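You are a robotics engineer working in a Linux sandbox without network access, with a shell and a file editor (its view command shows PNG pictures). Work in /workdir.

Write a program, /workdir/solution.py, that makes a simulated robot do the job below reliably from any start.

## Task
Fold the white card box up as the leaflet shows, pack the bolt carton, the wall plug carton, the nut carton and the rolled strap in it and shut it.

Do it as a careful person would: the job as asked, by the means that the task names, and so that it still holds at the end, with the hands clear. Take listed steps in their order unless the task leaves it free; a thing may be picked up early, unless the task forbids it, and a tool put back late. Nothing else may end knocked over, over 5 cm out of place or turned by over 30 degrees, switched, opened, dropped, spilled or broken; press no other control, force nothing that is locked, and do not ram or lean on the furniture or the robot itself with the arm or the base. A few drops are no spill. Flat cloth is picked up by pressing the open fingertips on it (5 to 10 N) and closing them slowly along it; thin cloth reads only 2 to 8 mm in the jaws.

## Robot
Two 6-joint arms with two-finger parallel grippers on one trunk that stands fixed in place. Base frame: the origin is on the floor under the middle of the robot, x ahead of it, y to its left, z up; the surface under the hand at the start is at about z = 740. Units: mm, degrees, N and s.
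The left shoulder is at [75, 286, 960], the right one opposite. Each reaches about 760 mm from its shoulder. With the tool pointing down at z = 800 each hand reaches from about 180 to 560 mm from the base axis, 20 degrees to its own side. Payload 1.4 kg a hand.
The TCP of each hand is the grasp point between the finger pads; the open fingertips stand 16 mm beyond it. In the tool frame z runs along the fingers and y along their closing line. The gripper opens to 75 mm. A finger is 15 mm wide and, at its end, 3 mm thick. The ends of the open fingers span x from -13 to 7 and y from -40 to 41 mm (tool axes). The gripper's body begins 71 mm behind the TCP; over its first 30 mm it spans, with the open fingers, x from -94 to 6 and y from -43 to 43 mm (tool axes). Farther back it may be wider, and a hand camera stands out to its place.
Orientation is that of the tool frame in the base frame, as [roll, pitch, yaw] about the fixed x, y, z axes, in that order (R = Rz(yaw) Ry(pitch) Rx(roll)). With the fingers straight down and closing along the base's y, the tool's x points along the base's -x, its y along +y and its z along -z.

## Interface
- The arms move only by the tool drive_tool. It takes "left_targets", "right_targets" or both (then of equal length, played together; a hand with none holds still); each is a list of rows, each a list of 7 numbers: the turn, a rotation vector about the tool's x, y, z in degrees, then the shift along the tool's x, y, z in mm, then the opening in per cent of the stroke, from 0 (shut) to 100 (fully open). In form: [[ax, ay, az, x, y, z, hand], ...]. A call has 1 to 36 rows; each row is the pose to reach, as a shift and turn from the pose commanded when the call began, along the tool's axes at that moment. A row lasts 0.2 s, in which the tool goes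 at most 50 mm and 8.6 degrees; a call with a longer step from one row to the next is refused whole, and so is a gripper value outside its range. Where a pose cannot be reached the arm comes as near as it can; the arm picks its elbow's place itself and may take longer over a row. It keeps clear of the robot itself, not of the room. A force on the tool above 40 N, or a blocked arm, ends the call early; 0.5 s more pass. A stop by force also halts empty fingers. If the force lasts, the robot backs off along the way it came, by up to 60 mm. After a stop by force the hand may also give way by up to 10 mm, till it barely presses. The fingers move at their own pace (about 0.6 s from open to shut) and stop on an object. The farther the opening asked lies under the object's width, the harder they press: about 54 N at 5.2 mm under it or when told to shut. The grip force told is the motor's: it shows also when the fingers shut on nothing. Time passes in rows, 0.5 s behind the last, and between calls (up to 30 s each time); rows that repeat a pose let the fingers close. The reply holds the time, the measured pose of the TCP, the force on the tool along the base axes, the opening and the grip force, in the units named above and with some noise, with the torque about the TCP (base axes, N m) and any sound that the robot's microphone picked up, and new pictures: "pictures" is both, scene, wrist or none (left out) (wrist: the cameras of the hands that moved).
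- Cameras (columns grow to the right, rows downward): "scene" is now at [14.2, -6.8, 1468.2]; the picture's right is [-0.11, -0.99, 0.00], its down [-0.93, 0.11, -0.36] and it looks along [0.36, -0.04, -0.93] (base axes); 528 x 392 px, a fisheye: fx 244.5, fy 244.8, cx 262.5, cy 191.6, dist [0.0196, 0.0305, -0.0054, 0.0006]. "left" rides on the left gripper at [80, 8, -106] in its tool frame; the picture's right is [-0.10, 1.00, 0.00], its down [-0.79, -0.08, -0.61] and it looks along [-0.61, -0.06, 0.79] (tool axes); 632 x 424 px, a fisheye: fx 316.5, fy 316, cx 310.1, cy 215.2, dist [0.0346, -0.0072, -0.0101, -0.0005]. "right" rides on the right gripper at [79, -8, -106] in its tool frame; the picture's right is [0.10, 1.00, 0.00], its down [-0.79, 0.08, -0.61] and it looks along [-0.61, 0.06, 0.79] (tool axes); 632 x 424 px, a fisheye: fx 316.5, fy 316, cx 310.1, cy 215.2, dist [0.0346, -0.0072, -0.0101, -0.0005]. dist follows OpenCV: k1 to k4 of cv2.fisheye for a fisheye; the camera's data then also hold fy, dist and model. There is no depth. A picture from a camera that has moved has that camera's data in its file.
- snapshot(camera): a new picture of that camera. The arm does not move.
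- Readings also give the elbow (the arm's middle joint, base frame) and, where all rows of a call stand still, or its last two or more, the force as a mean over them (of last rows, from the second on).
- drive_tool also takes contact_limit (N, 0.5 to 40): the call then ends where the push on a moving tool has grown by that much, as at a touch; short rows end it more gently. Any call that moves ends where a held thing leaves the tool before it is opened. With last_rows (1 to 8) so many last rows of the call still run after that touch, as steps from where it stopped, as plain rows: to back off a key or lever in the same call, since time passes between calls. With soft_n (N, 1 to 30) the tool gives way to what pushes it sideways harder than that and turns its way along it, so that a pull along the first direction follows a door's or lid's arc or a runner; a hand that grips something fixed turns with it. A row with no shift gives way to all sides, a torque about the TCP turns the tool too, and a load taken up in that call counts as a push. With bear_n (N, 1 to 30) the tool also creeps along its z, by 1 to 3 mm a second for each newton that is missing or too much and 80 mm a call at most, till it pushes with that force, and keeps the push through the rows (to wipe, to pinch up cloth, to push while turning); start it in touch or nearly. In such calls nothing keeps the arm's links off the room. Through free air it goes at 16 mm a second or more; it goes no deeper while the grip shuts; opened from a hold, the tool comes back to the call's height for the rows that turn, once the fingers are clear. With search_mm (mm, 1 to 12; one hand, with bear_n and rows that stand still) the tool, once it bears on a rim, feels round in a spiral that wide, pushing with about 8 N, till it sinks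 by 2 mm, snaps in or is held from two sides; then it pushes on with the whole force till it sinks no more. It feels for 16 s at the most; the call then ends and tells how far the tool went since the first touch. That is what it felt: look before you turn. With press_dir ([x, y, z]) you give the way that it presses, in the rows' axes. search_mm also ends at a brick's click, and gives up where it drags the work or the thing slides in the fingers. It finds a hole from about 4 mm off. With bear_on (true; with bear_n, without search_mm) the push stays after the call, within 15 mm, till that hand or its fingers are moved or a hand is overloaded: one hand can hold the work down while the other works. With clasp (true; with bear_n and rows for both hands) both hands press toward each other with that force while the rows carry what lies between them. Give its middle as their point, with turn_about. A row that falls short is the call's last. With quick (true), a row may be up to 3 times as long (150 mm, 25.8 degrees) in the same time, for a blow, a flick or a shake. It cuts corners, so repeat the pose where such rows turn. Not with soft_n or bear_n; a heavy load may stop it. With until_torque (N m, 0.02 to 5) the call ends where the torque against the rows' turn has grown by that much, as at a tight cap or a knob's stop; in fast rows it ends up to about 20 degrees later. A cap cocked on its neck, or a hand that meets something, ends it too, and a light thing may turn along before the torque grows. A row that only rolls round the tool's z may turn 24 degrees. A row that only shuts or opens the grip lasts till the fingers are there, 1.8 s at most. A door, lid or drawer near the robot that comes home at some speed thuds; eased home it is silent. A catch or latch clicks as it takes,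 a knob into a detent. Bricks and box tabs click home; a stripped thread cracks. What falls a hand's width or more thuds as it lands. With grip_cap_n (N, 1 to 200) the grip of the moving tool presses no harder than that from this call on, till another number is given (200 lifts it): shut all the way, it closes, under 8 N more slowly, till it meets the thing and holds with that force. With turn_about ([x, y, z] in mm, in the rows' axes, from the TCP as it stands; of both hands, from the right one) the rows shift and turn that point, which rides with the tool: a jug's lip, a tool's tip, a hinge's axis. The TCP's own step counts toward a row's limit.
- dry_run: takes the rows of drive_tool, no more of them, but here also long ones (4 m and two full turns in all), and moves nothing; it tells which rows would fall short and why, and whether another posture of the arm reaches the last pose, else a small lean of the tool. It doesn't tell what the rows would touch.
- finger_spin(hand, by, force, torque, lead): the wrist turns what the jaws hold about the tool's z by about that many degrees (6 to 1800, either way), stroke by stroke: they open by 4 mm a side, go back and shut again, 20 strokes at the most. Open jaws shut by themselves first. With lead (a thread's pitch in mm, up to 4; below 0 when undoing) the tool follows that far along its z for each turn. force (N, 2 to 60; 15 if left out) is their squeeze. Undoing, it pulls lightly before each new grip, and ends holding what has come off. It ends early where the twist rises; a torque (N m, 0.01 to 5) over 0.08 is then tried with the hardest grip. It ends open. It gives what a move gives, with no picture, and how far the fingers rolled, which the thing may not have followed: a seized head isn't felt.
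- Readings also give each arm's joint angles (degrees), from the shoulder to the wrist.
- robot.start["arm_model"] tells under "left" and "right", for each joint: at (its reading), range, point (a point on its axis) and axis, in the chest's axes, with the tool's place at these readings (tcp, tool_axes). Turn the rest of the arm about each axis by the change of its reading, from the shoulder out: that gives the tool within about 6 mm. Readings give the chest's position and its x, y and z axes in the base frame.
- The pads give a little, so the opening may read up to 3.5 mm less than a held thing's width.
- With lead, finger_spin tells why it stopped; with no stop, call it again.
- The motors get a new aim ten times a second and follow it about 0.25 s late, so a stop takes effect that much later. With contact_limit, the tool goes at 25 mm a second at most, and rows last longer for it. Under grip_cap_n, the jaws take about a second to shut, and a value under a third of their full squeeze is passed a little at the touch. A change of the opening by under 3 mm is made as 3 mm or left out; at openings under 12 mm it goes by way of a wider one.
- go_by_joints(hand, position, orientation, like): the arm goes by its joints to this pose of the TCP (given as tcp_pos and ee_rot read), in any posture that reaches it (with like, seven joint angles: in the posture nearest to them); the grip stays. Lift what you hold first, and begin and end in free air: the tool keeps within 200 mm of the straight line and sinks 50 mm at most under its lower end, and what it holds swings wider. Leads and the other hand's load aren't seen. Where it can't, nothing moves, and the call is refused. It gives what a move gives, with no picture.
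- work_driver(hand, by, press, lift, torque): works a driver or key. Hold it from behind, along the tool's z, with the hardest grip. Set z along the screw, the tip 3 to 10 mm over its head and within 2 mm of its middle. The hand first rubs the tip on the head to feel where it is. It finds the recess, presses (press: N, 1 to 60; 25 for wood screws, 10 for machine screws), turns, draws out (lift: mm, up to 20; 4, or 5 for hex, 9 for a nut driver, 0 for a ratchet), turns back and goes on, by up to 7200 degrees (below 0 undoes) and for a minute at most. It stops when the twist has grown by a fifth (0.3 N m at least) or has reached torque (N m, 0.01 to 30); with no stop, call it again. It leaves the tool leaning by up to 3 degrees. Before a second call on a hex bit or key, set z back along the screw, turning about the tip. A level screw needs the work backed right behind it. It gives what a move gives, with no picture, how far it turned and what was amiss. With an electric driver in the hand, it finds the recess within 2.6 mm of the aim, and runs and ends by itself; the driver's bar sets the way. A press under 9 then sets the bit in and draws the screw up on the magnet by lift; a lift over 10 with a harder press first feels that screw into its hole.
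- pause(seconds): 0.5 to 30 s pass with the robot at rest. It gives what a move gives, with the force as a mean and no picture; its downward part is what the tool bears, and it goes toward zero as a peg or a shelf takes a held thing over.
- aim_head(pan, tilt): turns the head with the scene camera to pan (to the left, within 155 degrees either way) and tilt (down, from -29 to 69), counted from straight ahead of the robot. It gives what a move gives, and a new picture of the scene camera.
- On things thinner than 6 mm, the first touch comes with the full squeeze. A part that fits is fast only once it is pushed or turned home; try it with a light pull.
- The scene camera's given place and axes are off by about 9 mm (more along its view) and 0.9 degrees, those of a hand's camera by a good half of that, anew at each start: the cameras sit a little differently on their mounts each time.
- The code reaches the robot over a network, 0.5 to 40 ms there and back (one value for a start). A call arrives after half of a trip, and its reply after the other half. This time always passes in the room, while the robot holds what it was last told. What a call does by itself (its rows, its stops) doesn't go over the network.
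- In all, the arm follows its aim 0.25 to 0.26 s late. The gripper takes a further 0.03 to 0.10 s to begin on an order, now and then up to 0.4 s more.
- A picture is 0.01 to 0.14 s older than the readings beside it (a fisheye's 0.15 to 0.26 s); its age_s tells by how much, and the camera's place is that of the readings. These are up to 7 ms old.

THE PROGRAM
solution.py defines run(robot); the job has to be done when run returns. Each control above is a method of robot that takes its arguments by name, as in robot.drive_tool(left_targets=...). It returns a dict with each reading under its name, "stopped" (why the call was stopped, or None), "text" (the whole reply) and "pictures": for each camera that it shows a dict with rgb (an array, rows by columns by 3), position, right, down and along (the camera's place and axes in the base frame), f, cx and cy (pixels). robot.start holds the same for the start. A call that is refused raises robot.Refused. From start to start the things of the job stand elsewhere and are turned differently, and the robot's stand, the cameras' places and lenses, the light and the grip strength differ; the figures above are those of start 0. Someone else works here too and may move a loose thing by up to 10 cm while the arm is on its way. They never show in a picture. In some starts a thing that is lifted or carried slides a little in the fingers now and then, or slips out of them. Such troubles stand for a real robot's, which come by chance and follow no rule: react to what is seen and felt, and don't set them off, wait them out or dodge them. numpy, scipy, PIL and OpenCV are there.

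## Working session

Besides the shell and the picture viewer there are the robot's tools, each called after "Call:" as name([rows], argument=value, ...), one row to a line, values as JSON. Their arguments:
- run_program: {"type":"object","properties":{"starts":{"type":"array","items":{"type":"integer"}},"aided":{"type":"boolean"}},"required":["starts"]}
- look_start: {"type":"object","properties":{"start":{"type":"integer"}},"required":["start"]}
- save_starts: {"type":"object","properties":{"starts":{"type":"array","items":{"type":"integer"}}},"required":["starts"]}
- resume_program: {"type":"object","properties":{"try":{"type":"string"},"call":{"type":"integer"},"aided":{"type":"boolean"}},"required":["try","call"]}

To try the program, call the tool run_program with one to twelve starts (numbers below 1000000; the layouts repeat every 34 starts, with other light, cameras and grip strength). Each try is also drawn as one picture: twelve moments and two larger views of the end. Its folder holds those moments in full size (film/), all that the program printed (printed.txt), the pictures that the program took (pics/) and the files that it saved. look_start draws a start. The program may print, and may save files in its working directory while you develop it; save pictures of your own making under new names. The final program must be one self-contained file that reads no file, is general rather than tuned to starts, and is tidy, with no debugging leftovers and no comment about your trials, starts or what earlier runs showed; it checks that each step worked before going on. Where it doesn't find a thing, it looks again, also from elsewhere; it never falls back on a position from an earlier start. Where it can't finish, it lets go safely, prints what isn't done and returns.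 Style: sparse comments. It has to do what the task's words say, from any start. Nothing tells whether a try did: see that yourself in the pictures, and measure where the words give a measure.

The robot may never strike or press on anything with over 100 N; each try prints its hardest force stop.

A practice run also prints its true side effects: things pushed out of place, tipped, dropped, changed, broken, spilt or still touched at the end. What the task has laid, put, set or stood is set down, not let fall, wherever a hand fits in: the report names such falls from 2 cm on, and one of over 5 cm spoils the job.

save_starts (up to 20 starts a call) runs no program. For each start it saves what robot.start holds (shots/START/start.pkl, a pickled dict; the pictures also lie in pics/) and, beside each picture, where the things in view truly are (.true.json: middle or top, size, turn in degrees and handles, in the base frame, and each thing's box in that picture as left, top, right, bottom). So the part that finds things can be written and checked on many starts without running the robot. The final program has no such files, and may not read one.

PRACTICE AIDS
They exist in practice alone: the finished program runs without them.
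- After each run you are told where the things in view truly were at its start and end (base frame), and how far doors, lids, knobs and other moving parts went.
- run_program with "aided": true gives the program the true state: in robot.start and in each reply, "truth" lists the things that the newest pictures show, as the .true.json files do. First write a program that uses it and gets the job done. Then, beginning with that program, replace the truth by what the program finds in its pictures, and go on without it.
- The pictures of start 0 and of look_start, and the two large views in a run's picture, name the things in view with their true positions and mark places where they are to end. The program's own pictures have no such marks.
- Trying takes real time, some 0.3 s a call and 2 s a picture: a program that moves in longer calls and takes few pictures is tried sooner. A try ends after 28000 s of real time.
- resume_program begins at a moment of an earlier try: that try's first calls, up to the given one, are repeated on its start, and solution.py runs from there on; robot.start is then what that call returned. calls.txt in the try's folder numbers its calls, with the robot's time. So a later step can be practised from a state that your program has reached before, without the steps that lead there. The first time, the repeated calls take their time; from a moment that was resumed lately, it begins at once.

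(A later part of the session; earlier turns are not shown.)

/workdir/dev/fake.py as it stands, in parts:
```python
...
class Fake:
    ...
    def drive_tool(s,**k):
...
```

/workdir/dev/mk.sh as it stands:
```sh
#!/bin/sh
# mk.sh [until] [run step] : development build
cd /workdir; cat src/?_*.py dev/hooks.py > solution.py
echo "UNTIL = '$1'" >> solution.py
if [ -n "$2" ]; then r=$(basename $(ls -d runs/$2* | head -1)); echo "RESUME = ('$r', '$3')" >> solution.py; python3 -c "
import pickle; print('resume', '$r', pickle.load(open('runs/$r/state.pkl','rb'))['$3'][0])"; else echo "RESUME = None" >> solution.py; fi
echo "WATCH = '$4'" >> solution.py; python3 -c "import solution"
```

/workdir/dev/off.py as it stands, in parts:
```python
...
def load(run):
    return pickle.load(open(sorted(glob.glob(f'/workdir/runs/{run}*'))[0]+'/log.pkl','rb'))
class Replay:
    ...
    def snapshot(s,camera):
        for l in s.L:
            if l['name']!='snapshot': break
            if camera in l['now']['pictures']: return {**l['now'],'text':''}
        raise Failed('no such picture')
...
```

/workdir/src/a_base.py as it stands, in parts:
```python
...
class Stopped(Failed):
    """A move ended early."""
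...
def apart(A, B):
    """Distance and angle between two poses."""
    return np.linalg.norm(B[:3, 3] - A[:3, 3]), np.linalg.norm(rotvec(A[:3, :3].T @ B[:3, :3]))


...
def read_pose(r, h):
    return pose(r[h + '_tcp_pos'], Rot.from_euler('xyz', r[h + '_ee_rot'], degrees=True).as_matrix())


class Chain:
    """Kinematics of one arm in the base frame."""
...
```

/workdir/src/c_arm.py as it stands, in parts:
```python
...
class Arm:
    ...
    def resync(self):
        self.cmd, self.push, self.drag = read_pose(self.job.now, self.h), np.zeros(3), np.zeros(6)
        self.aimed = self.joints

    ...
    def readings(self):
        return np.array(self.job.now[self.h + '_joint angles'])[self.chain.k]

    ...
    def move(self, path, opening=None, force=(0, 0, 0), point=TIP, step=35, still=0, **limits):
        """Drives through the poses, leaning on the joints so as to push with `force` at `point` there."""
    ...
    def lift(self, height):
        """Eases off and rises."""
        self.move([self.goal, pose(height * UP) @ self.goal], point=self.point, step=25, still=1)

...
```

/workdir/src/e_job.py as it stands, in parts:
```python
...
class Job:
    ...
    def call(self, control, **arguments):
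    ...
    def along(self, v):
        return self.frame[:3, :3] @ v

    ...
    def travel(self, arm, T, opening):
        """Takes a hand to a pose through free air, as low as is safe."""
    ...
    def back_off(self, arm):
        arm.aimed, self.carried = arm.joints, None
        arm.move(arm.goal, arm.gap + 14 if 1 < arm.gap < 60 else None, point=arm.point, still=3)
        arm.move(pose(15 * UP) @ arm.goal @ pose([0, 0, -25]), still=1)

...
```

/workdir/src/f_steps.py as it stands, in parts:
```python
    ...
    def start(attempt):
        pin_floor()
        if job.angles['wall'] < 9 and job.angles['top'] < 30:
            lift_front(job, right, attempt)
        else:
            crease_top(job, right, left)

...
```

Call:
resume_program(try="091_start206", call=80)

```text
start 206: the program ran to its end; ended at 150 s after 0 calls; force stops 0; side effects: fittings box is still touched; picture: runs/096_start206/film.png
truly, at the start (base frame, mm): white card box middle [378.0, 232.0, 741.0], turned 1.0 degrees; bolt carton middle [556.0, -107.0, 763.0], turned -96.0 degrees; white card box inside top [378.0, 233.0, 743.0], turned 1.0 degrees; wall plug carton middle [481.0, -119.0, 763.0], turned -96.0 degrees; nut carton middle [415.0, -61.0, 763.0], turned -96.0 degrees; rolled strap middle [346.0, -128.0, 763.0], turned -96.0 degrees; white card box front wall middle [379.0, 128.0, 741.0], turned to -0.0 degrees (shut 90.0, open 0.0); wax tin middle [370.0, -265.0, 761.0], turned -90.0 degrees; white card box wall top middle [380.0, 99.0, 741.0], turned to -0.0 degrees (shut 90.0, open 0.0); fittings board middle [451.0, -95.0, 746.0], turned -96.0 degrees; white card box inner wall middle [380.0, 69.0, 741.0], turned to -0.0 degrees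 (shut 90.0, open 0.0); white card box left side middle [250.0, 230.0, 741.0], turned to -0.0 degrees (shut 90.0, open 0.0); white card box left front ear middle [251.0, 127.0, 741.0], turned to -0.0 degrees (shut 90.0, open 0.0); white card box back wall middle [376.0, 335.0, 741.0], turned to -0.0 degrees (shut 90.0, open 0.0); white card box right side middle [506.0, 234.0, 741.0], turned to 0.0 degrees (shut 90.0, open 0.0); white card box right front ear middle [507.0, 131.0, 741.0], turned to -0.0 degrees (shut 90.0, open 0.0)
truly, at the end (base frame, mm): white card box middle [402.0, 245.0, 741.0], turned 1.0 degrees; bolt carton middle [538.0, -83.0, 763.0], turned -94.0 degrees; white card box inside top [402.0, 246.0, 743.0], turned 1.0 degrees; wall plug carton middle [481.0, -119.0, 763.0], turned -96.0 degrees; nut carton middle [415.0, -61.0, 763.0], turned -96.0 degrees; rolled strap middle [346.0, -128.0, 763.0], turned -96.0 degrees; white card box front wall middle [404.0, 141.0, 742.0], turned to 0.2 degrees (shut 90.0, open 0.0); white card box left side middle [296.0, 242.0, 768.0], turned to 80.9 degrees (shut 90.0, open 0.0); white card box back wall middle [400.0, 348.0, 742.0], turned to 0.0 degrees (shut 90.0, open 0.0); white card box right back ear middle [528.0, 350.0, 742.0], turned to 0.2 degrees (shut 90.0, open 0.0); white card box wall top middle [405.0, 111.0, 742.0], turned to 0.0 degrees (shut 90.0, open 0.0); white card box right side middle [530.0, 247.0, 742.0], turned to 0.2 degrees (shut 90.0, open 0.0); white card box left front ear middle [298.0, 140.0, 768.0], turned to -0.2 degrees (shut 90.0, open 0.0); fittings box leaflet middle [681.0, 295.0, 883.0], turned -89.0 degrees; white card box left back ear middle [294.0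, 345.0, 768.0], turned to -0.2 degrees (shut 90.0, open 0.0); white card box inner wall middle [405.0, 82.0, 742.0], turned to 0.0 degrees (shut 90.0, open 0.0)
truly, parts that move: white card box front wall turns from 90 (shut) to 0 (open) degrees: -0 at the start, -0 to 0.2 on the way, 0.2 at the end; white card box wall top turns from 90 (shut) to 0 (open) degrees: -0 at the start, -0 to -0 on the way, 0 at the end; white card box inner wall turns from 90 (shut) to 0 (open) degrees: -0 at the start, -0 to -0 on the way, 0 at the end; white card box left side turns from 90 (shut) to 0 (open) degrees: -0 at the start, -0 to 139.1 on the way, 80.9 at the end; white card box left front ear turns from 90 (shut) to 0 (open) degrees: -0 at the start, -9.2 to -0 on the way, -0.2 at the end; white card box back wall turns from 90 (shut) to 0 (open) degrees: -0 at the start, -0 to -0 on the way, 0 at the end; white card box right side turns from 90 (shut) to 0 (open) degrees: 0 at the start, 0 to 0.2 on the way, 0.2 at the end; white card box right front ear turns from 90 (shut) to 0 (open) degrees: -0 at the start, -0 to -0 on the way, 0 at the end
None ['clock: 150.5', 'right_tcp_pos: [401.6, 232.7, 746.9]', 'right_ee_rot: [131.1, 0.5, 146.5]', 'right_wrist_force: [-5.6, -0.1, 17.8]', 'right_wrist_torque: [-0.31, 0.03, 0.03]', 'right_opening: 0.0', 'right_grasp_force: 38.7', 'right_joint angles: [52.7, 65.7, 0.0, 78.5, -13.0, 87.4, 87.1]', 'right_elbow: [218.1, -93.0, 1069.0]', "right joints allow a turn about the tool's z of: [30.0, -210.0]"]
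```

```bash
cd /workdir && cat > solution.py <<'EOF'
def run(robot):
    t = robot.start['text'].split('\n')
    print(robot.start.get('stopped'), [l for l in t if not l.startswith(('chest', 'head'))])
EOF
```

```text
(no output)
```

Call:
resume_program(try="091_start206", call=81)

```text
start 206: the program ran to its end; ended at 153 s after 0 calls; force stops 0; side effects: fittings box is still touched; picture: runs/097_start206/film.png
truly, at the start (base frame, mm): white card box middle [378.0, 232.0, 741.0], turned 1.0 degrees; bolt carton middle [556.0, -107.0, 763.0], turned -96.0 degrees; white card box inside top [378.0, 233.0, 743.0], turned 1.0 degrees; wall plug carton middle [481.0, -119.0, 763.0], turned -96.0 degrees; nut carton middle [415.0, -61.0, 763.0], turned -96.0 degrees; rolled strap middle [346.0, -128.0, 763.0], turned -96.0 degrees; white card box front wall middle [379.0, 128.0, 741.0], turned to -0.0 degrees (shut 90.0, open 0.0); wax tin middle [370.0, -265.0, 761.0], turned -90.0 degrees; white card box wall top middle [380.0, 99.0, 741.0], turned to -0.0 degrees (shut 90.0, open 0.0); fittings board middle [451.0, -95.0, 746.0], turned -96.0 degrees; white card box inner wall middle [380.0, 69.0, 741.0], turned to -0.0 degrees (shut 90.0, open 0.0); white card box left side middle [250.0, 230.0, 741.0], turned to -0.0 degrees (shut 90.0, open 0.0); white card box left front ear middle [251.0, 127.0, 741.0], turned to -0.0 degrees (shut 90.0, open 0.0); white card box back wall middle [376.0, 335.0, 741.0], turned to -0.0 degrees (shut 90.0, open 0.0); white card box right side middle [506.0, 234.0, 741.0], turned to 0.0 degrees (shut 90.0, open 0.0); white card box right front ear middle [507.0, 131.0, 741.0], turned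 to -0.0 degrees (shut 90.0, open 0.0)
truly, at the end (base frame, mm): white card box middle [403.0, 245.0, 741.0], turned 1.0 degrees; bolt carton middle [538.0, -83.0, 763.0], turned -94.0 degrees; white card box inside top [403.0, 247.0, 743.0], turned 1.0 degrees; wall plug carton middle [481.0, -119.0, 763.0], turned -96.0 degrees; nut carton middle [415.0, -61.0, 763.0], turned -96.0 degrees; white card box right side middle [531.0, 248.0, 742.0], turned to 0.2 degrees (shut 90.0, open 0.0); white card box right back ear middle [529.0, 350.0, 742.0], turned to 0.3 degrees (shut 90.0, open 0.0); white card box front wall middle [405.0, 142.0, 742.0], turned to 0.2 degrees (shut 90.0, open 0.0); white card box left side middle [297.0, 243.0, 768.0], turned to 80.9 degrees (shut 90.0, open 0.0); white card box back wall middle [401.0, 348.0, 741.0], turned to 0.0 degrees (shut 90.0, open 0.0); white card box wall top middle [406.0, 112.0, 742.0], turned to 0.0 degrees (shut 90.0, open 0.0); white card box right front ear middle [533.0, 145.0, 742.0], turned to 0.1 degrees (shut 90.0, open 0.0); white card box left front ear middle [299.0, 140.0, 768.0], turned to -0.2 degrees (shut 90.0, open 0.0); white card box left back ear middle [295.0, 345.0, 768.0], turned to -0.2 degrees (shut 90.0, open 0.0); white card box inner wall middle [406.0, 83.0, 742.0], turned to 0.0 degrees (shut 90.0, open 0.0); fittings box leaflet middle [681.0, 295.0, 883.0], turned -89.0 degrees
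truly, parts that move: white card box front wall turns from 90 (shut) to 0 (open) degrees: -0 at the start, -0 to 0.2 on the way, 0.2 at the end; white card box wall top turns from 90 (shut) to 0 (open) degrees: -0 at the start, -0 to -0 on the way, 0 at the end; white card box inner wall turns from 90 (shut) to 0 (open) degrees: -0 at the start, -0 to -0 on the way, 0 at the end; white card box left side turns from 90 (shut) to 0 (open) degrees: -0 at the start, -0 to 80.9 on the way, 80.9 at the end; white card box left front ear turns from 90 (shut) to 0 (open) degrees: -0 at the start, -0.2 to -0 on the way, -0.2 at the end; white card box back wall turns from 90 (shut) to 0 (open) degrees: -0 at the start, -0 to -0 on the way, 0 at the end; white card box right side turns from 90 (shut) to 0 (open) degrees: 0 at the start, 0 to 0.2 on the way, 0.2 at the end; white card box right front ear turns from 90 (shut) to 0 (open) degrees: -0 at the start, -0 to 0.1 on the way, 0.1 at the end
None ['clock: 152.7', 'left_tcp_pos: [524.3, 278.3, 778.2]', 'left_ee_rot: [-178.7, 0.9, 94.1]', 'left_wrist_force: [-5.1, -0.3, 1.1]', 'left_mean force: [-3.02, 0.19, 0.16]', 'left_wrist_torque: [0.03, 0.02, 0.02]', 'left_opening: 74.0', 'left_grasp_force: 0.1', 'left_joint angles: [7.6, 56.4, 0.0, 67.5, 57.2, 88.8, -78.4]', 'left_elbow: [298.0, 268.1, 1105.9]', 'right_tcp_pos: [403.7, 237.9, 756.2]', 'right_ee_rot: [129.3, 0.0, 146.6]', 'right_wrist_force: [-0.7, -1.5, 3.5]', 'right_mean force: [-1.43, -0.63, 3.38]', 'right_wrist_torque: [0.01, -0.03, -0.04]', 'right_opening: 0.0', 'right_grasp_force: 39.5', 'right_joint angles: [52.7, 65.3, 0.0, 78.3, -14.3, 87.0, 87.6]', 'right_elbow: [217.2, -93.1, 1070.1]', "left joints allow a turn about the tool's z of: [30.0, -200.0]"]
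```

Call:
resume_program(try="091_start206", call=83)

```text
start 206: the program ran to its end; ended at 154 s after 0 calls; force stops 0; side effects: fittings box is still touched; picture: runs/098_start206/film.png
truly, at the start (base frame, mm): white card box middle [378.0, 232.0, 741.0], turned 1.0 degrees; bolt carton middle [556.0, -107.0, 763.0], turned -96.0 degrees; white card box inside top [378.0, 233.0, 743.0], turned 1.0 degrees; wall plug carton middle [481.0, -119.0, 763.0], turned -96.0 degrees; nut carton middle [415.0, -61.0, 763.0], turned -96.0 degrees; rolled strap middle [346.0, -128.0, 763.0], turned -96.0 degrees; white card box front wall middle [379.0, 128.0, 741.0], turned to -0.0 degrees (shut 90.0, open 0.0); wax tin middle [370.0, -265.0, 761.0], turned -90.0 degrees; white card box wall top middle [380.0, 99.0, 741.0], turned to -0.0 degrees (shut 90.0, open 0.0); fittings board middle [451.0, -95.0, 746.0], turned -96.0 degrees; white card box inner wall middle [380.0, 69.0, 741.0], turned to -0.0 degrees (shut 90.0, open 0.0); white card box left side middle [250.0, 230.0, 741.0], turned to -0.0 degrees (shut 90.0, open 0.0); white card box left front ear middle [251.0, 127.0, 741.0], turned to -0.0 degrees (shut 90.0, open 0.0); white card box back wall middle [376.0, 335.0, 741.0], turned to -0.0 degrees (shut 90.0, open 0.0); white card box right side middle [506.0, 234.0, 741.0], turned to 0.0 degrees (shut 90.0, open 0.0); white card box right front ear middle [507.0, 131.0, 741.0], turned to -0.0 degrees (shut 90.0, open 0.0)
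truly, at the end (base frame, mm): white card box middle [403.0, 245.0, 741.0], turned 1.0 degrees; bolt carton middle [538.0, -83.0, 763.0], turned -94.0 degrees; white card box inside top [403.0, 247.0, 743.0], turned 1.0 degrees; wall plug carton middle [481.0, -119.0, 763.0], turned -96.0 degrees; nut carton middle [415.0, -61.0, 763.0], turned -96.0 degrees; white card box right side middle [531.0, 248.0, 742.0], turned to 0.2 degrees (shut 90.0, open 0.0); white card box right back ear middle [529.0, 350.0, 742.0], turned to 0.3 degrees (shut 90.0, open 0.0); white card box front wall middle [405.0, 142.0, 742.0], turned to 0.2 degrees (shut 90.0, open 0.0); white card box left side middle [297.0, 243.0, 768.0], turned to 80.9 degrees (shut 90.0, open 0.0); white card box back wall middle [401.0, 348.0, 741.0], turned to 0.0 degrees (shut 90.0, open 0.0); white card box wall top middle [406.0, 112.0, 742.0], turned to 0.0 degrees (shut 90.0, open 0.0); white card box right front ear middle [533.0, 145.0, 742.0], turned to 0.1 degrees (shut 90.0, open 0.0); white card box left front ear middle [299.0, 140.0, 768.0], turned to -0.2 degrees (shut 90.0, open 0.0); white card box left back ear middle [295.0, 345.0, 768.0], turned to -0.2 degrees (shut 90.0, open 0.0); white card box inner wall middle [406.0, 83.0, 742.0], turned to 0.0 degrees (shut 90.0, open 0.0); fittings box leaflet middle [681.0, 295.0, 883.0], turned -89.0 degrees
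truly, parts that move: white card box front wall turns from 90 (shut) to 0 (open) degrees: -0 at the start, -0 to 0.2 on the way, 0.2 at the end; white card box wall top turns from 90 (shut) to 0 (open) degrees: -0 at the start, -0 to -0 on the way, 0 at the end; white card box inner wall turns from 90 (shut) to 0 (open) degrees: -0 at the start, -0 to -0 on the way, 0 at the end; white card box left side turns from 90 (shut) to 0 (open) degrees: -0 at the start, -0 to 80.9 on the way, 80.9 at the end; white card box left front ear turns from 90 (shut) to 0 (open) degrees: -0 at the start, -0.2 to -0 on the way, -0.2 at the end; white card box back wall turns from 90 (shut) to 0 (open) degrees: -0 at the start, -0 to -0 on the way, 0 at the end; white card box right side turns from 90 (shut) to 0 (open) degrees: 0 at the start, 0 to 0.2 on the way, 0.2 at the end; white card box right front ear turns from 90 (shut) to 0 (open) degrees: -0 at the start, -0 to 0.1 on the way, 0.1 at the end
None ['clock: 154.2', 'left_tcp_pos: [528.0, 284.3, 760.2]', 'left_ee_rot: [-178.9, 0.3, 94.9]', 'left_wrist_force: [-5.9, -0.6, 1.9]', 'left_wrist_torque: [-0.01, -0.04, -0.04]', 'left_opening: 73.7', 'left_grasp_force: 0.0', 'left_joint angles: [7.0, 59.0, 0.0, 67.0, 55.0, 89.5, -78.1]', 'left_elbow: [304.1, 270.1, 1096.1]', 'right_tcp_pos: [403.6, 238.1, 756.2]', 'right_ee_rot: [129.3, 0.0, 146.6]', 'right_wrist_force: [-1.5, -1.2, 3.0]', 'right_wrist_torque: [0.02, -0.01, 0.0]', 'right_opening: 0.0', 'right_grasp_force: 38.8', 'right_joint angles: [52.7, 65.3, 0.0, 78.3, -14.3, 87.0, 87.6]', 'right_elbow: [218.1, -93.0, 1070.0]', "left joints allow a turn about the tool's z of: [40.0, -200.0]"]
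```

```bash
cd /workdir && sh dev/mk.sh && cat > dev/t_cmd.py <<'EOF'
import sys,glob,pickle,collections
sys.path.insert(0,'/workdir')
from solution import *
rows=collections.defaultdict(list)
for d in sorted(sum([glob.glob(f'/workdir/runs/{r}_start*') for r in sys.argv[1:]],[])):
    try: log,looks=pickle.load(open(d+'/log.pkl','rb'))
    except Exception: continue
    now=looks[0]['state'][0]['now']
    ch={h:Chain(now,h) for h in HANDS}
    for a,b in zip(log,log[1:]):
        if a['name']!='drive_tool': continue
        for h in HANDS:
            r=a['now']
            if h+'_tcp_pos' not in r: continue
            c=ch[h]; q=np.array(r[h+'_joint angles'])[c.k]
            T,pts,axes=c.fk(q)
            tau=np.cross(axes,T[:3,3]-pts)@np.array(r[h+'_wrist_force'])/1000+axes@np.array(r[h+'_wrist_torque'])
            E=c.fk(q-SOFT*tau)[0]
            cmd=b['cmd'][h]
            moved=apart(a['cmd'][h],cmd)[0]>0.01
            rows[(a['at'].split('<')[0] if moved else 'idle',h)].append((*apart(E,cmd),*apart(read_pose(r,h),cmd),os.path.basename(d),a['n'],bool(r.get('stopped')),np.linalg.norm(r[h+'_wrist_force']),a['at']))
for k,v in rows.items():
    x=np.array([r[:4] for r in v]); i=x[:,0].argmax()
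    print(k,len(v),'est-cmd med',np.median(x[:,:2],0),'max',x[:,:2].max(0),'read-cmd max',x[:,2:].max(0),v[i][4:7])
pickle.dump(dict(rows),open('/tmp/rows.pkl','wb'))
EOF
python3 dev/t_cmd.py 087 092 2>&1 | cut -c1-190
```

```text
('travel', 'left') 528 est-cmd med [5.1 1.4] max [16.1  4.1] read-cmd max [8.7 1.4] ('087_start40', 108, False)
('idle', 'right') 1956 est-cmd med [5.3 1.3] max [30.6  8.1] read-cmd max [103.5  21.2] ('087_start49', 94, False)
('idle', 'left') 1820 est-cmd med [2.8 0.8] max [19.6  4.3] read-cmd max [29.2  8.5] ('092_start65', 187, False)
('travel', 'right') 392 est-cmd med [5.6 1.4] max [15.9  4. ] read-cmd max [14.6  2.2] ('087_start49', 315, False)
('hold', 'left') 54 est-cmd med [9.3 2.3] max [15.6  3.5] read-cmd max [20.1  4.9] ('087_start40', 22, False)
('drag', 'left') 63 est-cmd med [4.9 1.2] max [12.4  2.9] read-cmd max [33.5  7.3] ('087_start57', 24, False)
('lift', 'left') 78 est-cmd med [3.3 0.6] max [8.7 2. ] read-cmd max [6.4 0.8] ('092_start65', 190, False)
('hold', 'right') 67 est-cmd med [17.3  5.5] max [26.4  7.2] read-cmd max [102.7  21. ] ('087_start40', 96, False)
('catch', 'left') 26 est-cmd med [3.5 1. ] max [13.   3.1] read-cmd max [7.3 1. ] ('092_start206', 83, False)
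('lift_side', 'left') 52 est-cmd med [10.8  2.5] max [20.6  4.7] read-cmd max [44.7 10.5] ('087_start48', 84, False)
('lift', 'right') 177 est-cmd med [4.  0.9] max [12.2  2.7] read-cmd max [6.  1.2] ('092_start206', 324, False)
('bend_side', 'left') 78 est-cmd med [4.4 1.1] max [12.3  2.9] read-cmd max [20.7  4.6] ('087_start56', 103, False)
('back_off', 'left') 6 est-cmd med [4.7 1.2] max [10.7  2.6] read-cmd max [3.6 0.9] ('087_start41', 100, False)
('fold_ear', 'left') 212 est-cmd med [4.1 1. ] max [14.4  3.6] read-cmd max [9.8 2.4] ('092_start206', 108, False)
('catch', 'right') 18 est-cmd med [6.4 1.4] max [15.4  3.4] read-cmd max [10.3  1.3] ('087_start52', 167, False)
('lift_front', 'right') 36 est-cmd med [10.7  2.4] max [14.3  3.3] read-cmd max [6.8 1.5] ('087_start53', 159, False)
('crease_top', 'right') 52 est-cmd med [3.4 1.1] max [7.1 1.9] read-cmd max [7.5 1.3] ('087_start56', 173, False)
('crease_top', 'left') 39 est-cmd med [6.4 1.8] max [12.9  3.1] read-cmd max [29.1  8.4] ('092_start211', 171, False)
('roll_front', 'right') 77 est-cmd med [5.6 1.5] max [17.1  4.7] read-cmd max [23.5  4.3] ('087_start53', 183, False)
('lock_tabs', 'left') 30 est-cmd med [6.3 1.7] max [14.   3.3] read-cmd max [21.6  3.3] ('092_start206', 197, False)
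('roll', 'right') 13 est-cmd med [5.1 1.3] max [15.8  4. ] read-cmd max [7.3 1. ] ('087_start40', 200, False)
('take_wall', 'left') 13 est-cmd med [3.  0.7] max [7.9 1.9] read-cmd max [3.5 0.9] ('087_start48', 191, False)
('steer', 'left') 13 est-cmd med [7.1 1.9] max [12.9  2.9] read-cmd max [3.7 0.9] ('087_start45', 205, False)
('take_wall', 'right') 29 est-cmd med [3.2 0.8] max [6.6 1.4] read-cmd max [4.8 0.9] ('087_start56', 359, False)
('steer', 'right') 107 est-cmd med [9.7 2.3] max [16.3  4.3] read-cmd max [12.9  4.1] ('092_start211', 240, False)
('raise_back', 'left') 52 est-cmd med [5.1 1.6] max [11.2  3.3] read-cmd max [5.4 1.2] ('087_start51', 221, False)
('fold_wing', 'left') 108 est-cmd med [3.9 1.1] max [8.5 3.1] read-cmd max [7.4 2.8] ('092_start206', 253, False)
('bend_flap', 'left') 78 est-cmd med [5.  1.5] max [9.5 2.8] read-cmd max [7.6 2.5] ('087_start56', 272, False)
('pick_up', 'right') 57 est-cmd med [3.1 0.7] max [6.4 1.5] read-cmd max [3.9 1. ] ('087_start48', 299, False)
('ferry', 'right') 139 est-cmd med [7.2 1.9] max [19.7  4.5] read-cmd max [6.5 1.5] ('087_start51', 295, False)
('lower', 'right') 51 est-cmd med [5.5 1.1] max [18.4  3.5] read-cmd max [8.  0.9] ('087_start56', 353, False)
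('lower', 'left') 10 est-cmd med [1.6 0.5] max [3.8 0.9] read-cmd max [0. 0.] ('087_start57', 351, True)
('grip', 'right') 10 est-cmd med [3.4 0.7] max [9.4 1.9] read-cmd max [3.1 0.5] ('087_start57', 324, False)
('pull', 'right') 42 est-cmd med [4.9 1.1] max [9.3 2.6] read-cmd max [31.7  6.9] ('087_start52', 344, False)
('lower_lid', 'right') 36 est-cmd med [4.3 1.2] max [7.2 1.7] read-cmd max [6.1 2. ] ('087_start56', 367, False)
('lower_lid', 'left') 24 est-cmd med [4.5 1. ] max [8.1 2.6] read-cmd max [6.1 1.6] ('087_start51', 349, False)
('tuck_flap', 'right') 36 est-cmd med [5.5 1.5] max [10.   2.9] read-cmd max [5.6 2. ] ('092_start206', 367, False)
('tuck_flap', 'left') 12 est-cmd med [2.2 0.6] max [6.3 1.8] read-cmd max [6.3 1.5] ('087_start52', 383, False)
('press_lid', 'right') 24 est-cmd med [3.7 0.7] max [8.6 1.8] read-cmd max [9.3 1.6] ('087_start53', 390, False)
('press_lid', 'left') 13 est-cmd med [4.4 1.4] max [5.6 1.7] read-cmd max [7.4 1.3] ('092_start206', 375, False)
('roll_front', 'left') 10 est-cmd med [11.4  2.5] max [18.7  3.9] read-cmd max [17.1  4.8] ('092_start65', 186, False)
```

```bash
cd /workdir && cat > dev/t_hold.py <<'EOF'
import sys,glob,pickle,collections
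sys.path.insert(0,'/workdir')
from solution import *
out=collections.defaultdict(list)
for d in sorted(sum([glob.glob(f'/workdir/runs/{r}_start*') for r in sys.argv[1:]],[])):
    try: log,looks=pickle.load(open(d+'/log.pkl','rb'))
    except Exception: continue
    c=Chain(looks[0]['state'][0]['now'],'right')
    for a,b,e in zip(log,log[1:],log[2:]):
        if a['name']=='drive_tool' and a['at'].startswith('hold') and np.linalg.norm(a['push']['right'])>10 and apart(a['cmd']['right'],b['cmd']['right'])[0]>1:
            r=b['now']; q=np.array(r['right_joint angles'])[c.k]; qc=c.ik(b['cmd']['right'],q)[0]
            out[tuple(a['push']['right'].round(-0)[2:])+(int(np.sign(a['push']['right'][0].round())),)].append(f"{os.path.basename(d) if 0 else d[-11:]} {a['n']} read-cmd {np.array(apart(read_pose(r,'right'),b['cmd']['right']))} dq {qc-q} F {np.array(r['right_wrist_force'])} {str(a['now'].get('stopped'))[:30]} | {str(r.get('stopped'))[:30]}")
import os
for k,v in out.items():
    print(k,len(v))
    for l in v[-14:]: print('  ',l)
EOF
python3 dev/t_hold.py 087 092 2>&1 | cut -c1-170
```

```text
(np.float64(-25.0), -1) 13
   087_start40 68 read-cmd [90.4 18.4] dq [ 0.8  2.   1.1 16.3  4.9 -5. ] F [ 5.8 -6.6 25.5] None | None
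   087_start41 68 read-cmd [94.7 18.9] dq [ 0.6  2.4  0.6 16.1  5.  -5.9] F [ 4.  -6.1 26. ] None | None
   087_start45 67 read-cmd [88.4 18.1] dq [ 0.7  2.   1.1 16.1  4.9 -4.9] F [ 5.3 -4.4 23. ] None | None
   087_start48 59 read-cmd [91.9 18.9] dq [ 0.8  2.   0.8 16.6  6.  -5.5] F [ 4.3 -5.5 26.4] None | None
   087_start49 68 read-cmd [88.1 18.1] dq [ 0.7  2.2  0.8 16.1  4.7 -4.9] F [ 3.4 -5.6 24. ] None | None
   087_start51 68 read-cmd [86.1 17.7] dq [ 0.6  2.2  0.4 16.3  5.6 -6.2] F [ 6.4 -2.2 24.1] None | None
   087_start52 77 read-cmd [86.1 17.4] dq [ 0.7  2.1  1.1 15.   6.1 -5.2] F [ 4.7 -4.3 25.8] None | None
   087_start53 68 read-cmd [88.3 17.8] dq [ 0.7  2.1  1.1 15.5  4.9 -4.9] F [ 4.6 -6.7 24.7] None | None
   087_start56 68 read-cmd [90.8 18.6] dq [ 0.8  2.1  0.6 16.7  4.1 -4.9] F [ 3.2 -9.7 26.9] None | None
   087_start57 67 read-cmd [85.6 17.3] dq [ 0.7  2.1  1.  15.   5.8 -5.1] F [ 3.9 -6.3 25.3] None | None
   92_start206 59 read-cmd [85.3 17. ] dq [ 0.9  1.8  1.7 14.4  5.8 -5.1] F [ 3.6 -8.4 27. ] None | None
   92_start211 68 read-cmd [95.7 19.2] dq [ 0.5  2.1  0.8 16.5  5.4 -5.8] F [ 2.9 -7.3 26.4] None | None
   092_start65 68 read-cmd [88.7 17.8] dq [ 0.7  2.1  1.2 15.4  5.3 -5.1] F [ 4.5 -6.3 25.3] None | None
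(np.float64(-22.0), 0) 39
   087_start56 99 read-cmd [78.7 15.8] dq [ 0.4  1.5  1.7 12.   7.3 -5. ] F [-1.7 -8.  25.6] None | None
   087_start56 110 read-cmd [60.1 13.6] dq [ 0.4  1.4  1.1  8.6  9.1 -3.2] F [-2.9 -8.9 27.5] None | None
   087_start57 77 read-cmd [74.4 15.5] dq [ 0.4  1.9  0.8 12.   8.  -4.5] F [-2.  -8.2 25. ] None | None
   087_start57 98 read-cmd [74.6 15.4] dq [ 0.3  1.9  0.7 12.3  7.5 -4.4] F [ 0.8 -6.4 24. ] None | None
   087_start57 109 read-cmd [60.4 13.4] dq [ 0.2  1.8  0.6  9.   8.9 -4.4] F [-1.1 -7.8 25.6] None | None
   92_start206 69 read-cmd [74.  15.4] dq [ 0.3  1.9  0.9 11.7  8.4 -4.5] F [-1.2 -7.  26.3] None | None
   92_start206 90 read-cmd [74.  15.5] dq [ 0.4  1.9  0.8 11.6  8.6 -4.4] F [-1.1 -7.6 25.6] None | None
   92_start206 101 read-cmd [59.6 13.3] dq [ 0.4  1.6  0.9  8.2  9.5 -3.9] F [-1.8 -8.1 26.5] None | None
   92_start211 78 read-cmd [81.7 16.7] dq [ 0.2  1.8  0.8 13.   7.3 -4.6] F [-3.1 -8.7 25.5] None | None
   92_start211 99 read-cmd [82.9 16.9] dq [ 0.4  2.1  0.7 13.3  7.4 -4.5] F [-1.8 -7.2 24. ] None | None
   92_start211 110 read-cmd [67.6 14.9] dq [ 0.2  1.7  0.6 10.8  8.6 -4.1] F [-2.7 -8.2 25.6] None | None
   092_start65 78 read-cmd [76.1 15.7] dq [ 0.3  2.   0.7 12.5  7.4 -4.3] F [ 0.2 -4.5 22.4] None | None
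   092_start65 99 read-cmd [75.7 15.2] dq [ 0.4  1.9  0.9 12.   7.1 -5.2] F [-0.9 -5.9 24.6] None | None
   092_start65 110 read-cmd [59.4 13.6] dq [ 0.4  1.5  0.6  9.3  9.1 -3.8] F [-1.9 -5.9 26.9] None | None
(np.float64(-25.0), 1) 12
   087_start40 89 read-cmd [0.5 0.1] dq [-0.   0.   0.1  0.   0.  -0. ] F [-2.  -1.3  3.6] stopped in row 8 (right hand): | None
   087_start40 96 read-cmd [98.2 19.5] dq [-0.4  1.8  1.3 15.   5.6 -3.7] F [-6.2 -5.7 24.7] None | None
   087_start41 99 read-cmd [0.8 0.1] dq [ 0.   0.   0.  -0.   0.1 -0. ] F [-0.5 -0.4  4. ] stopped in row 9 (right hand): | None
   087_start41 106 read-cmd [100.4  20.4] dq [-0.4  2.1  1.  15.3  5.8 -4.6] F [-7.3 -3.5 24.5] None | None
   087_start45 88 read-cmd [101.2  20.3] dq [-0.3  1.9  1.2 15.5  6.5 -3.7] F [-6.  -0.8 23. ] None | None
   087_start48 80 read-cmd [98.3 19.8] dq [-0.6  2.4  0.4 14.8  6.8 -4. ] F [-7.  -3.6 23.9] None | None
   087_start49 89 read-cmd [101.1  20.5] dq [-0.5  2.2  0.7 16.2  6.1 -3.9] F [-7.  -0.4 23.7] None | None
   087_start51 89 read-cmd [97.4 19.9] dq [-0.5  2.2  0.6 15.1  7.5 -4.1] F [-7.3 -3.  24.5] None | None
   087_start52 98 read-cmd [96.8 19.8] dq [-0.4  2.1  0.6 15.   7.3 -3.9] F [-7.1 -4.1 25.4] None | None
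   087_start53 89 read-cmd [101.5  20.4] dq [-0.5  2.1  1.  15.6  6.5 -3.7] F [-6.7 -3.3 24.9] None | None
   087_start56 89 read-cmd [102.8  21.1] dq [-0.6  2.1  0.7 16.4  6.8 -3.9] F [-6.8 -2.  24.6] None | None
   087_start57 88 read-cmd [96.5 19.5] dq [-0.3  1.9  1.2 14.4  7.6 -4. ] F [-7.6 -5.9 24.8] None | None
(np.float64(-22.0), 1) 3
   92_start206 80 read-cmd [87.6 17.1] dq [-0.4  1.8  1.4 12.3  6.5 -3.3] F [-6.9 -6.1 23.2] None | None
   92_start211 89 read-cmd [92.8 18.7] dq [-0.5  1.6  1.5 13.5  6.1 -4. ] F [-8.1 -4.5 23.4] None | None
   092_start65 89 read-cmd [88.6 17.7] dq [-0.5  1.7  1.2 13.1  6.2 -3.2] F [-6.6 -0.8 20.8] None | None
```

```bash
cd /workdir && grep -h "stop" runs/091_start237/calls.txt runs/091_start206/calls.txt | cut -c1-300 | head; python3 - <<'EOF'
import pickle,glob,re,collections
import sys; sys.path.insert(0,'/workdir')
from solution import *
seen=collections.Counter()
for d in sorted(glob.glob('runs/0[6-9]*_start*/log.pkl')):
    try: log,_=pickle.load(open(d,'rb'))
    except Exception: continue
    for a in log:
        s=a['now'].get('stopped')
        if s and 'as much as was asked' not in s:
            seen[(a['at'].split('<')[0],re.sub(r'\d+','N',s)[:420], )]+=1
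for k,v in seen.items(): print(v,k)
EOF
```

```text
15 ('roll_front', 'stopped in row N (right hand): the held thing left the tool; the commanded pose is now the measured one')
6 ('hold', 'stopped in row N (right hand): the force on the tool passed its limit at N N (the readings are from after the stop); the commanded pose is now the measured one')
1 ('take_wall', 'stopped in row N (right hand): the force on the tool passed its limit at N N (the readings are from after the stop); the commanded pose is now the measured one')
3 ('press_lid', 'stopped in row N (left hand): the held thing left the tool; the commanded pose is now the measured one')
1 ('carry', 'stopped in row N (right hand): the force on the tool passed its limit at N N (the readings are from after the stop); the commanded pose is now the measured one')
2 ('tuck_flap', 'stopped in row N (left hand): the held thing left the tool; the commanded pose is now the measured one')
1 ('ferry', 'stopped in row N (right hand): the held thing left the tool; the commanded pose is now the measured one')
2 ('exp', 'stopped in row N (right hand): the force on the tool passed its limit at N N (the readings are from after the stop); the commanded pose is now the measured one')
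```

```bash
cd /workdir && cat > solution.py <<'EOF'
def run(robot):
    def show(r):
        print(r['clock'], r.get('stopped'), r['right_tcp_pos'], r['right_wrist_force'], [l for l in r['text'].split('\n') if not l.startswith(('chest', 'head', 'left', 'right', 'clock'))])
    show(robot.start)
    show(robot.snapshot(camera='left'))
    for _ in range(4):
        show(robot.pause(seconds=0.5))
    show(robot.drive_tool(left_targets=[[0, 0, 0, 0, 0, -5, 100]] * 3))
EOF
```

```text
(no output)
```

Call:
resume_program(try="091_start206", call=80)

```text
start 206: the program crashed; ended at 150 s after 1 calls; force stops 0; side effects: fittings box is still touched; picture: runs/099_start206/film.png
truly, at the start (base frame, mm): white card box middle [378.0, 232.0, 741.0], turned 1.0 degrees; bolt carton middle [556.0, -107.0, 763.0], turned -96.0 degrees; white card box inside top [378.0, 233.0, 743.0], turned 1.0 degrees; wall plug carton middle [481.0, -119.0, 763.0], turned -96.0 degrees; nut carton middle [415.0, -61.0, 763.0], turned -96.0 degrees; rolled strap middle [346.0, -128.0, 763.0], turned -96.0 degrees; white card box front wall middle [379.0, 128.0, 741.0], turned to -0.0 degrees (shut 90.0, open 0.0); wax tin middle [370.0, -265.0, 761.0], turned -90.0 degrees; white card box wall top middle [380.0, 99.0, 741.0], turned to -0.0 degrees (shut 90.0, open 0.0); fittings board middle [451.0, -95.0, 746.0], turned -96.0 degrees; white card box inner wall middle [380.0, 69.0, 741.0], turned to -0.0 degrees (shut 90.0, open 0.0); white card box left side middle [250.0, 230.0, 741.0], turned to -0.0 degrees (shut 90.0, open 0.0); white card box left front ear middle [251.0, 127.0, 741.0], turned to -0.0 degrees (shut 90.0, open 0.0); white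 card box back wall middle [376.0, 335.0, 741.0], turned to -0.0 degrees (shut 90.0, open 0.0); white card box right side middle [506.0, 234.0, 741.0], turned to 0.0 degrees (shut 90.0, open 0.0); white card box right front ear middle [507.0, 131.0, 741.0], turned to -0.0 degrees (shut 90.0, open 0.0)
truly, at the end (base frame, mm): white card box middle [402.0, 245.0, 741.0], turned 1.0 degrees; bolt carton middle [538.0, -83.0, 763.0], turned -94.0 degrees; white card box inside top [402.0, 246.0, 743.0], turned 1.0 degrees; wall plug carton middle [481.0, -119.0, 763.0], turned -96.0 degrees; nut carton middle [415.0, -61.0, 763.0], turned -96.0 degrees; white card box front wall middle [404.0, 141.0, 741.0], turned to 0.2 degrees (shut 90.0, open 0.0); white card box left side middle [296.0, 242.0, 768.0], turned to 80.9 degrees (shut 90.0, open 0.0); white card box back wall middle [400.0, 348.0, 742.0], turned to -0.0 degrees (shut 90.0, open 0.0); white card box right back ear middle [528.0, 350.0, 742.0], turned to 0.2 degrees (shut 90.0, open 0.0); white card box wall top middle [405.0, 112.0, 741.0], turned to 0.0 degrees (shut 90.0, open 0.0); white card box right side middle [530.0, 247.0, 741.0], turned to 0.2 degrees (shut 90.0, open 0.0); white card box left front ear middle [298.0, 140.0, 767.0], turned to -0.2 degrees (shut 90.0, open 0.0); fittings box leaflet middle [681.0, 295.0, 883.0], turned -89.0 degrees; white card box left back ear middle [294.0, 345.0, 768.0], turned to -0.2 degrees (shut 90.0, open 0.0); white card box inner wall middle [405.0, 82.0, 742.0], turned to 0.0 degrees (shut 90.0, open 0.0); white card box right front ear middle [532.0, 145.0, 741.0], turned to 0.1 degrees (shut 90.0, open 0.0)
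truly, parts that move: white card box front wall turns from 90 (shut) to 0 (open) degrees: -0 at the start, -0 to 0.2 on the way, 0.2 at the end; white card box wall top turns from 90 (shut) to 0 (open) degrees: -0 at the start, -0 to -0 on the way, 0 at the end; white card box inner wall turns from 90 (shut) to 0 (open) degrees: -0 at the start, -0 to -0 on the way, 0 at the end; white card box left side turns from 90 (shut) to 0 (open) degrees: -0 at the start, -0 to 80.9 on the way, 80.9 at the end; white card box left front ear turns from 90 (shut) to 0 (open) degrees: -0 at the start, -0.2 to -0 on the way, -0.2 at the end; white card box back wall turns from 90 (shut) to 0 (open) degrees: -0 at the start, -0 to -0 on the way, -0 at the end; white card box right side turns from 90 (shut) to 0 (open) degrees: 0 at the start, 0 to 0.2 on the way, 0.2 at the end; white card box right front ear turns from 90 (shut) to 0 (open) degrees: -0 at the start, -0 to 0.1 on the way, 0.1 at the end
150.5 None [401.6, 232.7, 746.9] [-5.6, -0.1, 17.8] []
Traceback (most recent call last):
  File "solution.py", line 5, in run
    show(robot.snapshot(camera='left'))
    ~~~~^^^^^^^^^^^^^^^^^^^^^^^^^^^^^^^
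  File "solution.py", line 3, in show
    print(r['clock'], r.get('stopped'), r['right_tcp_pos'], r['right_wrist_force'], [l for l in r['text'].split('\n') if not l.startswith(('chest', 'head', 'left', 'right', 'clock'))])
          ~^^^^^^^^^
KeyError: 'clock'
```

```bash
cd /workdir && cat > solution.py <<'EOF'
def run(robot):
    def show(r):
        print(r['clock'], r.get('stopped'), r['right_tcp_pos'], r['right_wrist_force'], [l for l in r['text'].split('\n') if not l.startswith(('chest', 'head', 'left', 'right', 'clock'))])
    show(robot.start)
    for _ in range(4):
        show(robot.pause(seconds=0.5))
    show(robot.drive_tool(left_targets=[[0, 0, 0, 0, 0, -5, 100]] * 3))
EOF
```

```text
(no output)
```

Call:
resume_program(try="091_start206", call=80)

```text
start 206: the program ran to its end; ended at 155 s after 5 calls; force stops 1, the hardest at 40 N; side effects: fittings box is still touched; picture: runs/100_start206/film.png
truly, at the start (base frame, mm): white card box middle [378.0, 232.0, 741.0], turned 1.0 degrees; bolt carton middle [556.0, -107.0, 763.0], turned -96.0 degrees; white card box inside top [378.0, 233.0, 743.0], turned 1.0 degrees; wall plug carton middle [481.0, -119.0, 763.0], turned -96.0 degrees; nut carton middle [415.0, -61.0, 763.0], turned -96.0 degrees; rolled strap middle [346.0, -128.0, 763.0], turned -96.0 degrees; white card box front wall middle [379.0, 128.0, 741.0], turned to -0.0 degrees (shut 90.0, open 0.0); wax tin middle [370.0, -265.0, 761.0], turned -90.0 degrees; white card box wall top middle [380.0, 99.0, 741.0], turned to -0.0 degrees (shut 90.0, open 0.0); fittings board middle [451.0, -95.0, 746.0], turned -96.0 degrees; white card box inner wall middle [380.0, 69.0, 741.0], turned to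 -0.0 degrees (shut 90.0, open 0.0); white card box left side middle [250.0, 230.0, 741.0], turned to -0.0 degrees (shut 90.0, open 0.0); white card box left front ear middle [251.0, 127.0, 741.0], turned to -0.0 degrees (shut 90.0, open 0.0); white card box back wall middle [376.0, 335.0, 741.0], turned to -0.0 degrees (shut 90.0, open 0.0); white card box right side middle [506.0, 234.0, 741.0], turned to 0.0 degrees (shut 90.0, open 0.0); white card box right front ear middle [507.0, 131.0, 741.0], turned to -0.0 degrees (shut 90.0, open 0.0)
truly, at the end (base frame, mm): white card box middle [403.0, 245.0, 741.0], turned 1.0 degrees; bolt carton middle [538.0, -83.0, 763.0], turned -94.0 degrees; white card box inside top [403.0, 247.0, 743.0], turned 1.0 degrees; wall plug carton middle [481.0, -119.0, 763.0], turned -96.0 degrees; nut carton middle [415.0, -61.0, 763.0], turned -96.0 degrees; white card box front wall middle [405.0, 142.0, 742.0], turned to 0.2 degrees (shut 90.0, open 0.0); white card box left side middle [297.0, 243.0, 768.0], turned to 80.9 degrees (shut 90.0, open 0.0); white card box back wall middle [401.0, 348.0, 741.0], turned to 0.0 degrees (shut 90.0, open 0.0); white card box right back ear middle [529.0, 350.0, 742.0], turned to 0.3 degrees (shut 90.0, open 0.0); white card box wall top middle [406.0, 112.0, 742.0], turned to 0.0 degrees (shut 90.0, open 0.0); white card box right side middle [531.0, 248.0, 742.0], turned to 0.2 degrees (shut 90.0, open 0.0); white card box left front ear middle [299.0, 140.0, 768.0], turned to -0.2 degrees (shut 90.0, open 0.0); fittings box leaflet middle [681.0, 295.0, 883.0], turned -89.0 degrees; white card box left back ear middle [295.0, 345.0, 768.0], turned to -0.2 degrees (shut 90.0, open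 0.0); white card box inner wall middle [406.0, 83.0, 742.0], turned to 0.0 degrees (shut 90.0, open 0.0); white card box right front ear middle [533.0, 145.0, 742.0], turned to 0.1 degrees (shut 90.0, open 0.0)
truly, parts that move: white card box front wall turns from 90 (shut) to 0 (open) degrees: -0 at the start, -0 to 0.2 on the way, 0.2 at the end; white card box wall top turns from 90 (shut) to 0 (open) degrees: -0 at the start, -0 to -0 on the way, 0 at the end; white card box inner wall turns from 90 (shut) to 0 (open) degrees: -0 at the start, -0 to -0 on the way, 0 at the end; white card box left side turns from 90 (shut) to 0 (open) degrees: -0 at the start, -0 to 80.9 on the way, 80.9 at the end; white card box left front ear turns from 90 (shut) to 0 (open) degrees: -0 at the start, -0.2 to -0 on the way, -0.2 at the end; white card box back wall turns from 90 (shut) to 0 (open) degrees: -0 at the start, -0 to -0 on the way, 0 at the end; white card box right side turns from 90 (shut) to 0 (open) degrees: 0 at the start, 0 to 0.2 on the way, 0.2 at the end; white card box right front ear turns from 90 (shut) to 0 (open) degrees: -0 at the start, -0 to 0.1 on the way, 0.1 at the end
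150.5 None [401.6, 232.7, 746.9] [-5.6, -0.1, 17.8] []
151.0 stopped (right hand): the force on the tool passed its limit at 40 N (the readings are from after the stop); the commanded pose is now the measured one [403.8, 237.8, 755.9] [-1.2, -1.1, 3.6] ['stops so far: 1, the hardest at 40 N', 'stopped (right hand): the force on the tool passed its limit at 40 N (the readings are from after the stop); the commanded pose is now the measured one']
152.0 None [403.7, 238.1, 756.2] [-1.7, -0.5, 4.1] ['stops so far: 1, the hardest at 40 N']
153.0 None [403.7, 238.1, 756.2] [-2.1, -1.8, 4.7] ['stops so far: 1, the hardest at 40 N']
154.0 None [403.7, 238.1, 756.2] [-2.2, -1.8, 3.9] ['stops so far: 1, the hardest at 40 N']
155.2 None [403.7, 238.1, 756.2] [-1.7, -0.7, 4.9] ['stops so far: 1, the hardest at 40 N']
```

```bash
cd /workdir && cat dev/exp.sh; grep -n "^\[8[5-9]\]\|^\[9[0-6]\]" runs/087_start40/notes.txt | cut -c1-150; python3 - <<'EOF'
import pickle,glob,re,collections
import sys; sys.path.insert(0,'/workdir')
import numpy as np
np.set_printoptions(precision=1,suppress=True)
for d in sorted(glob.glob('runs/0[6-9]*_start*/log.pkl')):
    try: log,_=pickle.load(open(d,'rb'))
    except Exception: continue
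    for a in log:
        s=a['now'].get('stopped')
        if s and 'passed' in s: print(d[5:-8],a['n'],a['at'],a['push']['right'],s[:18])
EOF
```

```text
#!/bin/sh
# exp.sh run call file : runs file's exp(job) from the state after the look that ended at that call
cd /workdir; r=$(basename $(ls -d runs/$1* | head -1)); cat src/?_*.py dev/hooks.py $3 > solution.py
cat >> solution.py <<F

def run(robot):
    D.out = open('notes.txt', 'w'); D.log, D.looks, D.shown, D.marks = [], [], {}, {}
    L, K = pickle.load(open('/workdir/runs/$r/log.pkl', 'rb')); D.n = $2
    job = thaw(next(k for k in K if k['n'] == $2)['after'], robot)
    try: exp(job)
    except Exception as e: note('FAILED', traceback.format_exc()); print('FAILED', repr(e))
    save()
F
python3 -c "import solution"; echo resume $r $2
34:[88] approach<hold<fold_sides r q 25 0.93 [387 258   0   0] err [-14.3  12.9   2.3  -0. ]
35:[89]   !! hold<fold_sides stopped in row 8 (right hand): the force on the tool passed its limit at 40 N (the readings are from after the stop); the
36:[92] check<fold_sides l q 43 0.72 [388 258   0   0] err [-15.   11.5   2.5  -0. ]
37:[95] approach<hold<fold_sides r q 26 0.98 [387 260   1   0] err [-15.8  13.4   2.6  -0. ]
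078_start55 99 hold<fold_sides [  7.    0.1 -27. ] stopped in row 8 (
078_start58 378 take_wall<close<shut [0. 0. 0.] stopped in row 3 (
078_start64 306 carry<pack [0. 0. 0.] stopped in row 5 (
080_start100 98 hold<fold_sides [  6.  -0. -25.] stopped in row 8 (
080_start101 108 hold<fold_sides [  6.   -0.5 -25. ] stopped in row 8 (
080_start81 80 hold<fold_sides [  6.   0. -25.] stopped in row 8 (
087_start40 89 hold<fold_sides [  6.   0. -25.] stopped in row 8 (
087_start41 99 hold<fold_sides [  6.   -0.4 -25. ] stopped in row 9 (
089_start40 109 exp [  6.    0.1 -25. ] stopped in row 9 (
089_start40 114 exp [  6.    0.1 -25. ] stopped in row 15 
```

```bash
cd /workdir && cat > /tmp/x.py <<'EOF'
def exp(job):
    arm = job.right
    A = aim(48, 54, 147)
    for name, R, force, against in [('base25', A, 25, 6), ('no preload', A, 25, 0), ('base25', A, 25, 6), ('no preload 27', A, 27, 0), ('pre3', A, 25, 3),
                                    ('lean42', aim(42, 54, 147), 25, 6), ('lean53', aim(53, 54, 147), 25, 6), ('cam 135', aim(48, 54, 135), 25, 6), ('cam160', aim(48, 54, 160), 25, 6), ('base21', A, 21.5, 6), ('base25', A, 25, 6)]:
        p = [4, 0]
        job.travel(arm, job.at([*p, 20], R), 0)
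        forces = [k * k * job.along(against * ACROSS) - k * force * UP for k in (0.1, 0.3, 0.5, 0.7, 0.82, 0.92, 1)]
        F = []
        try:
            arm.move([job.at([*p, CARD], R)] * len(forces), force=forces, step=8)
            F.append(arm.force.round(0).astype(int).tolist())
            for _ in range(3):
                r = job.call('pause', seconds=0.5)
                if r['stopped']:
                    arm.resync(); arm.adrift = True
                    raise Stopped('late')
                F.append(arm.force.round(0).astype(int).tolist())
            print(name, F, arm.readings.round())
            arm.lift(20)
        except Stopped as e:
            print(name, 'STOP', str(e)[:45], F)
            job.back_off(arm)
EOF
sh dev/exp.sh 087_start40 88 /tmp/x.py
```

```text
resume 087_start40 88
```

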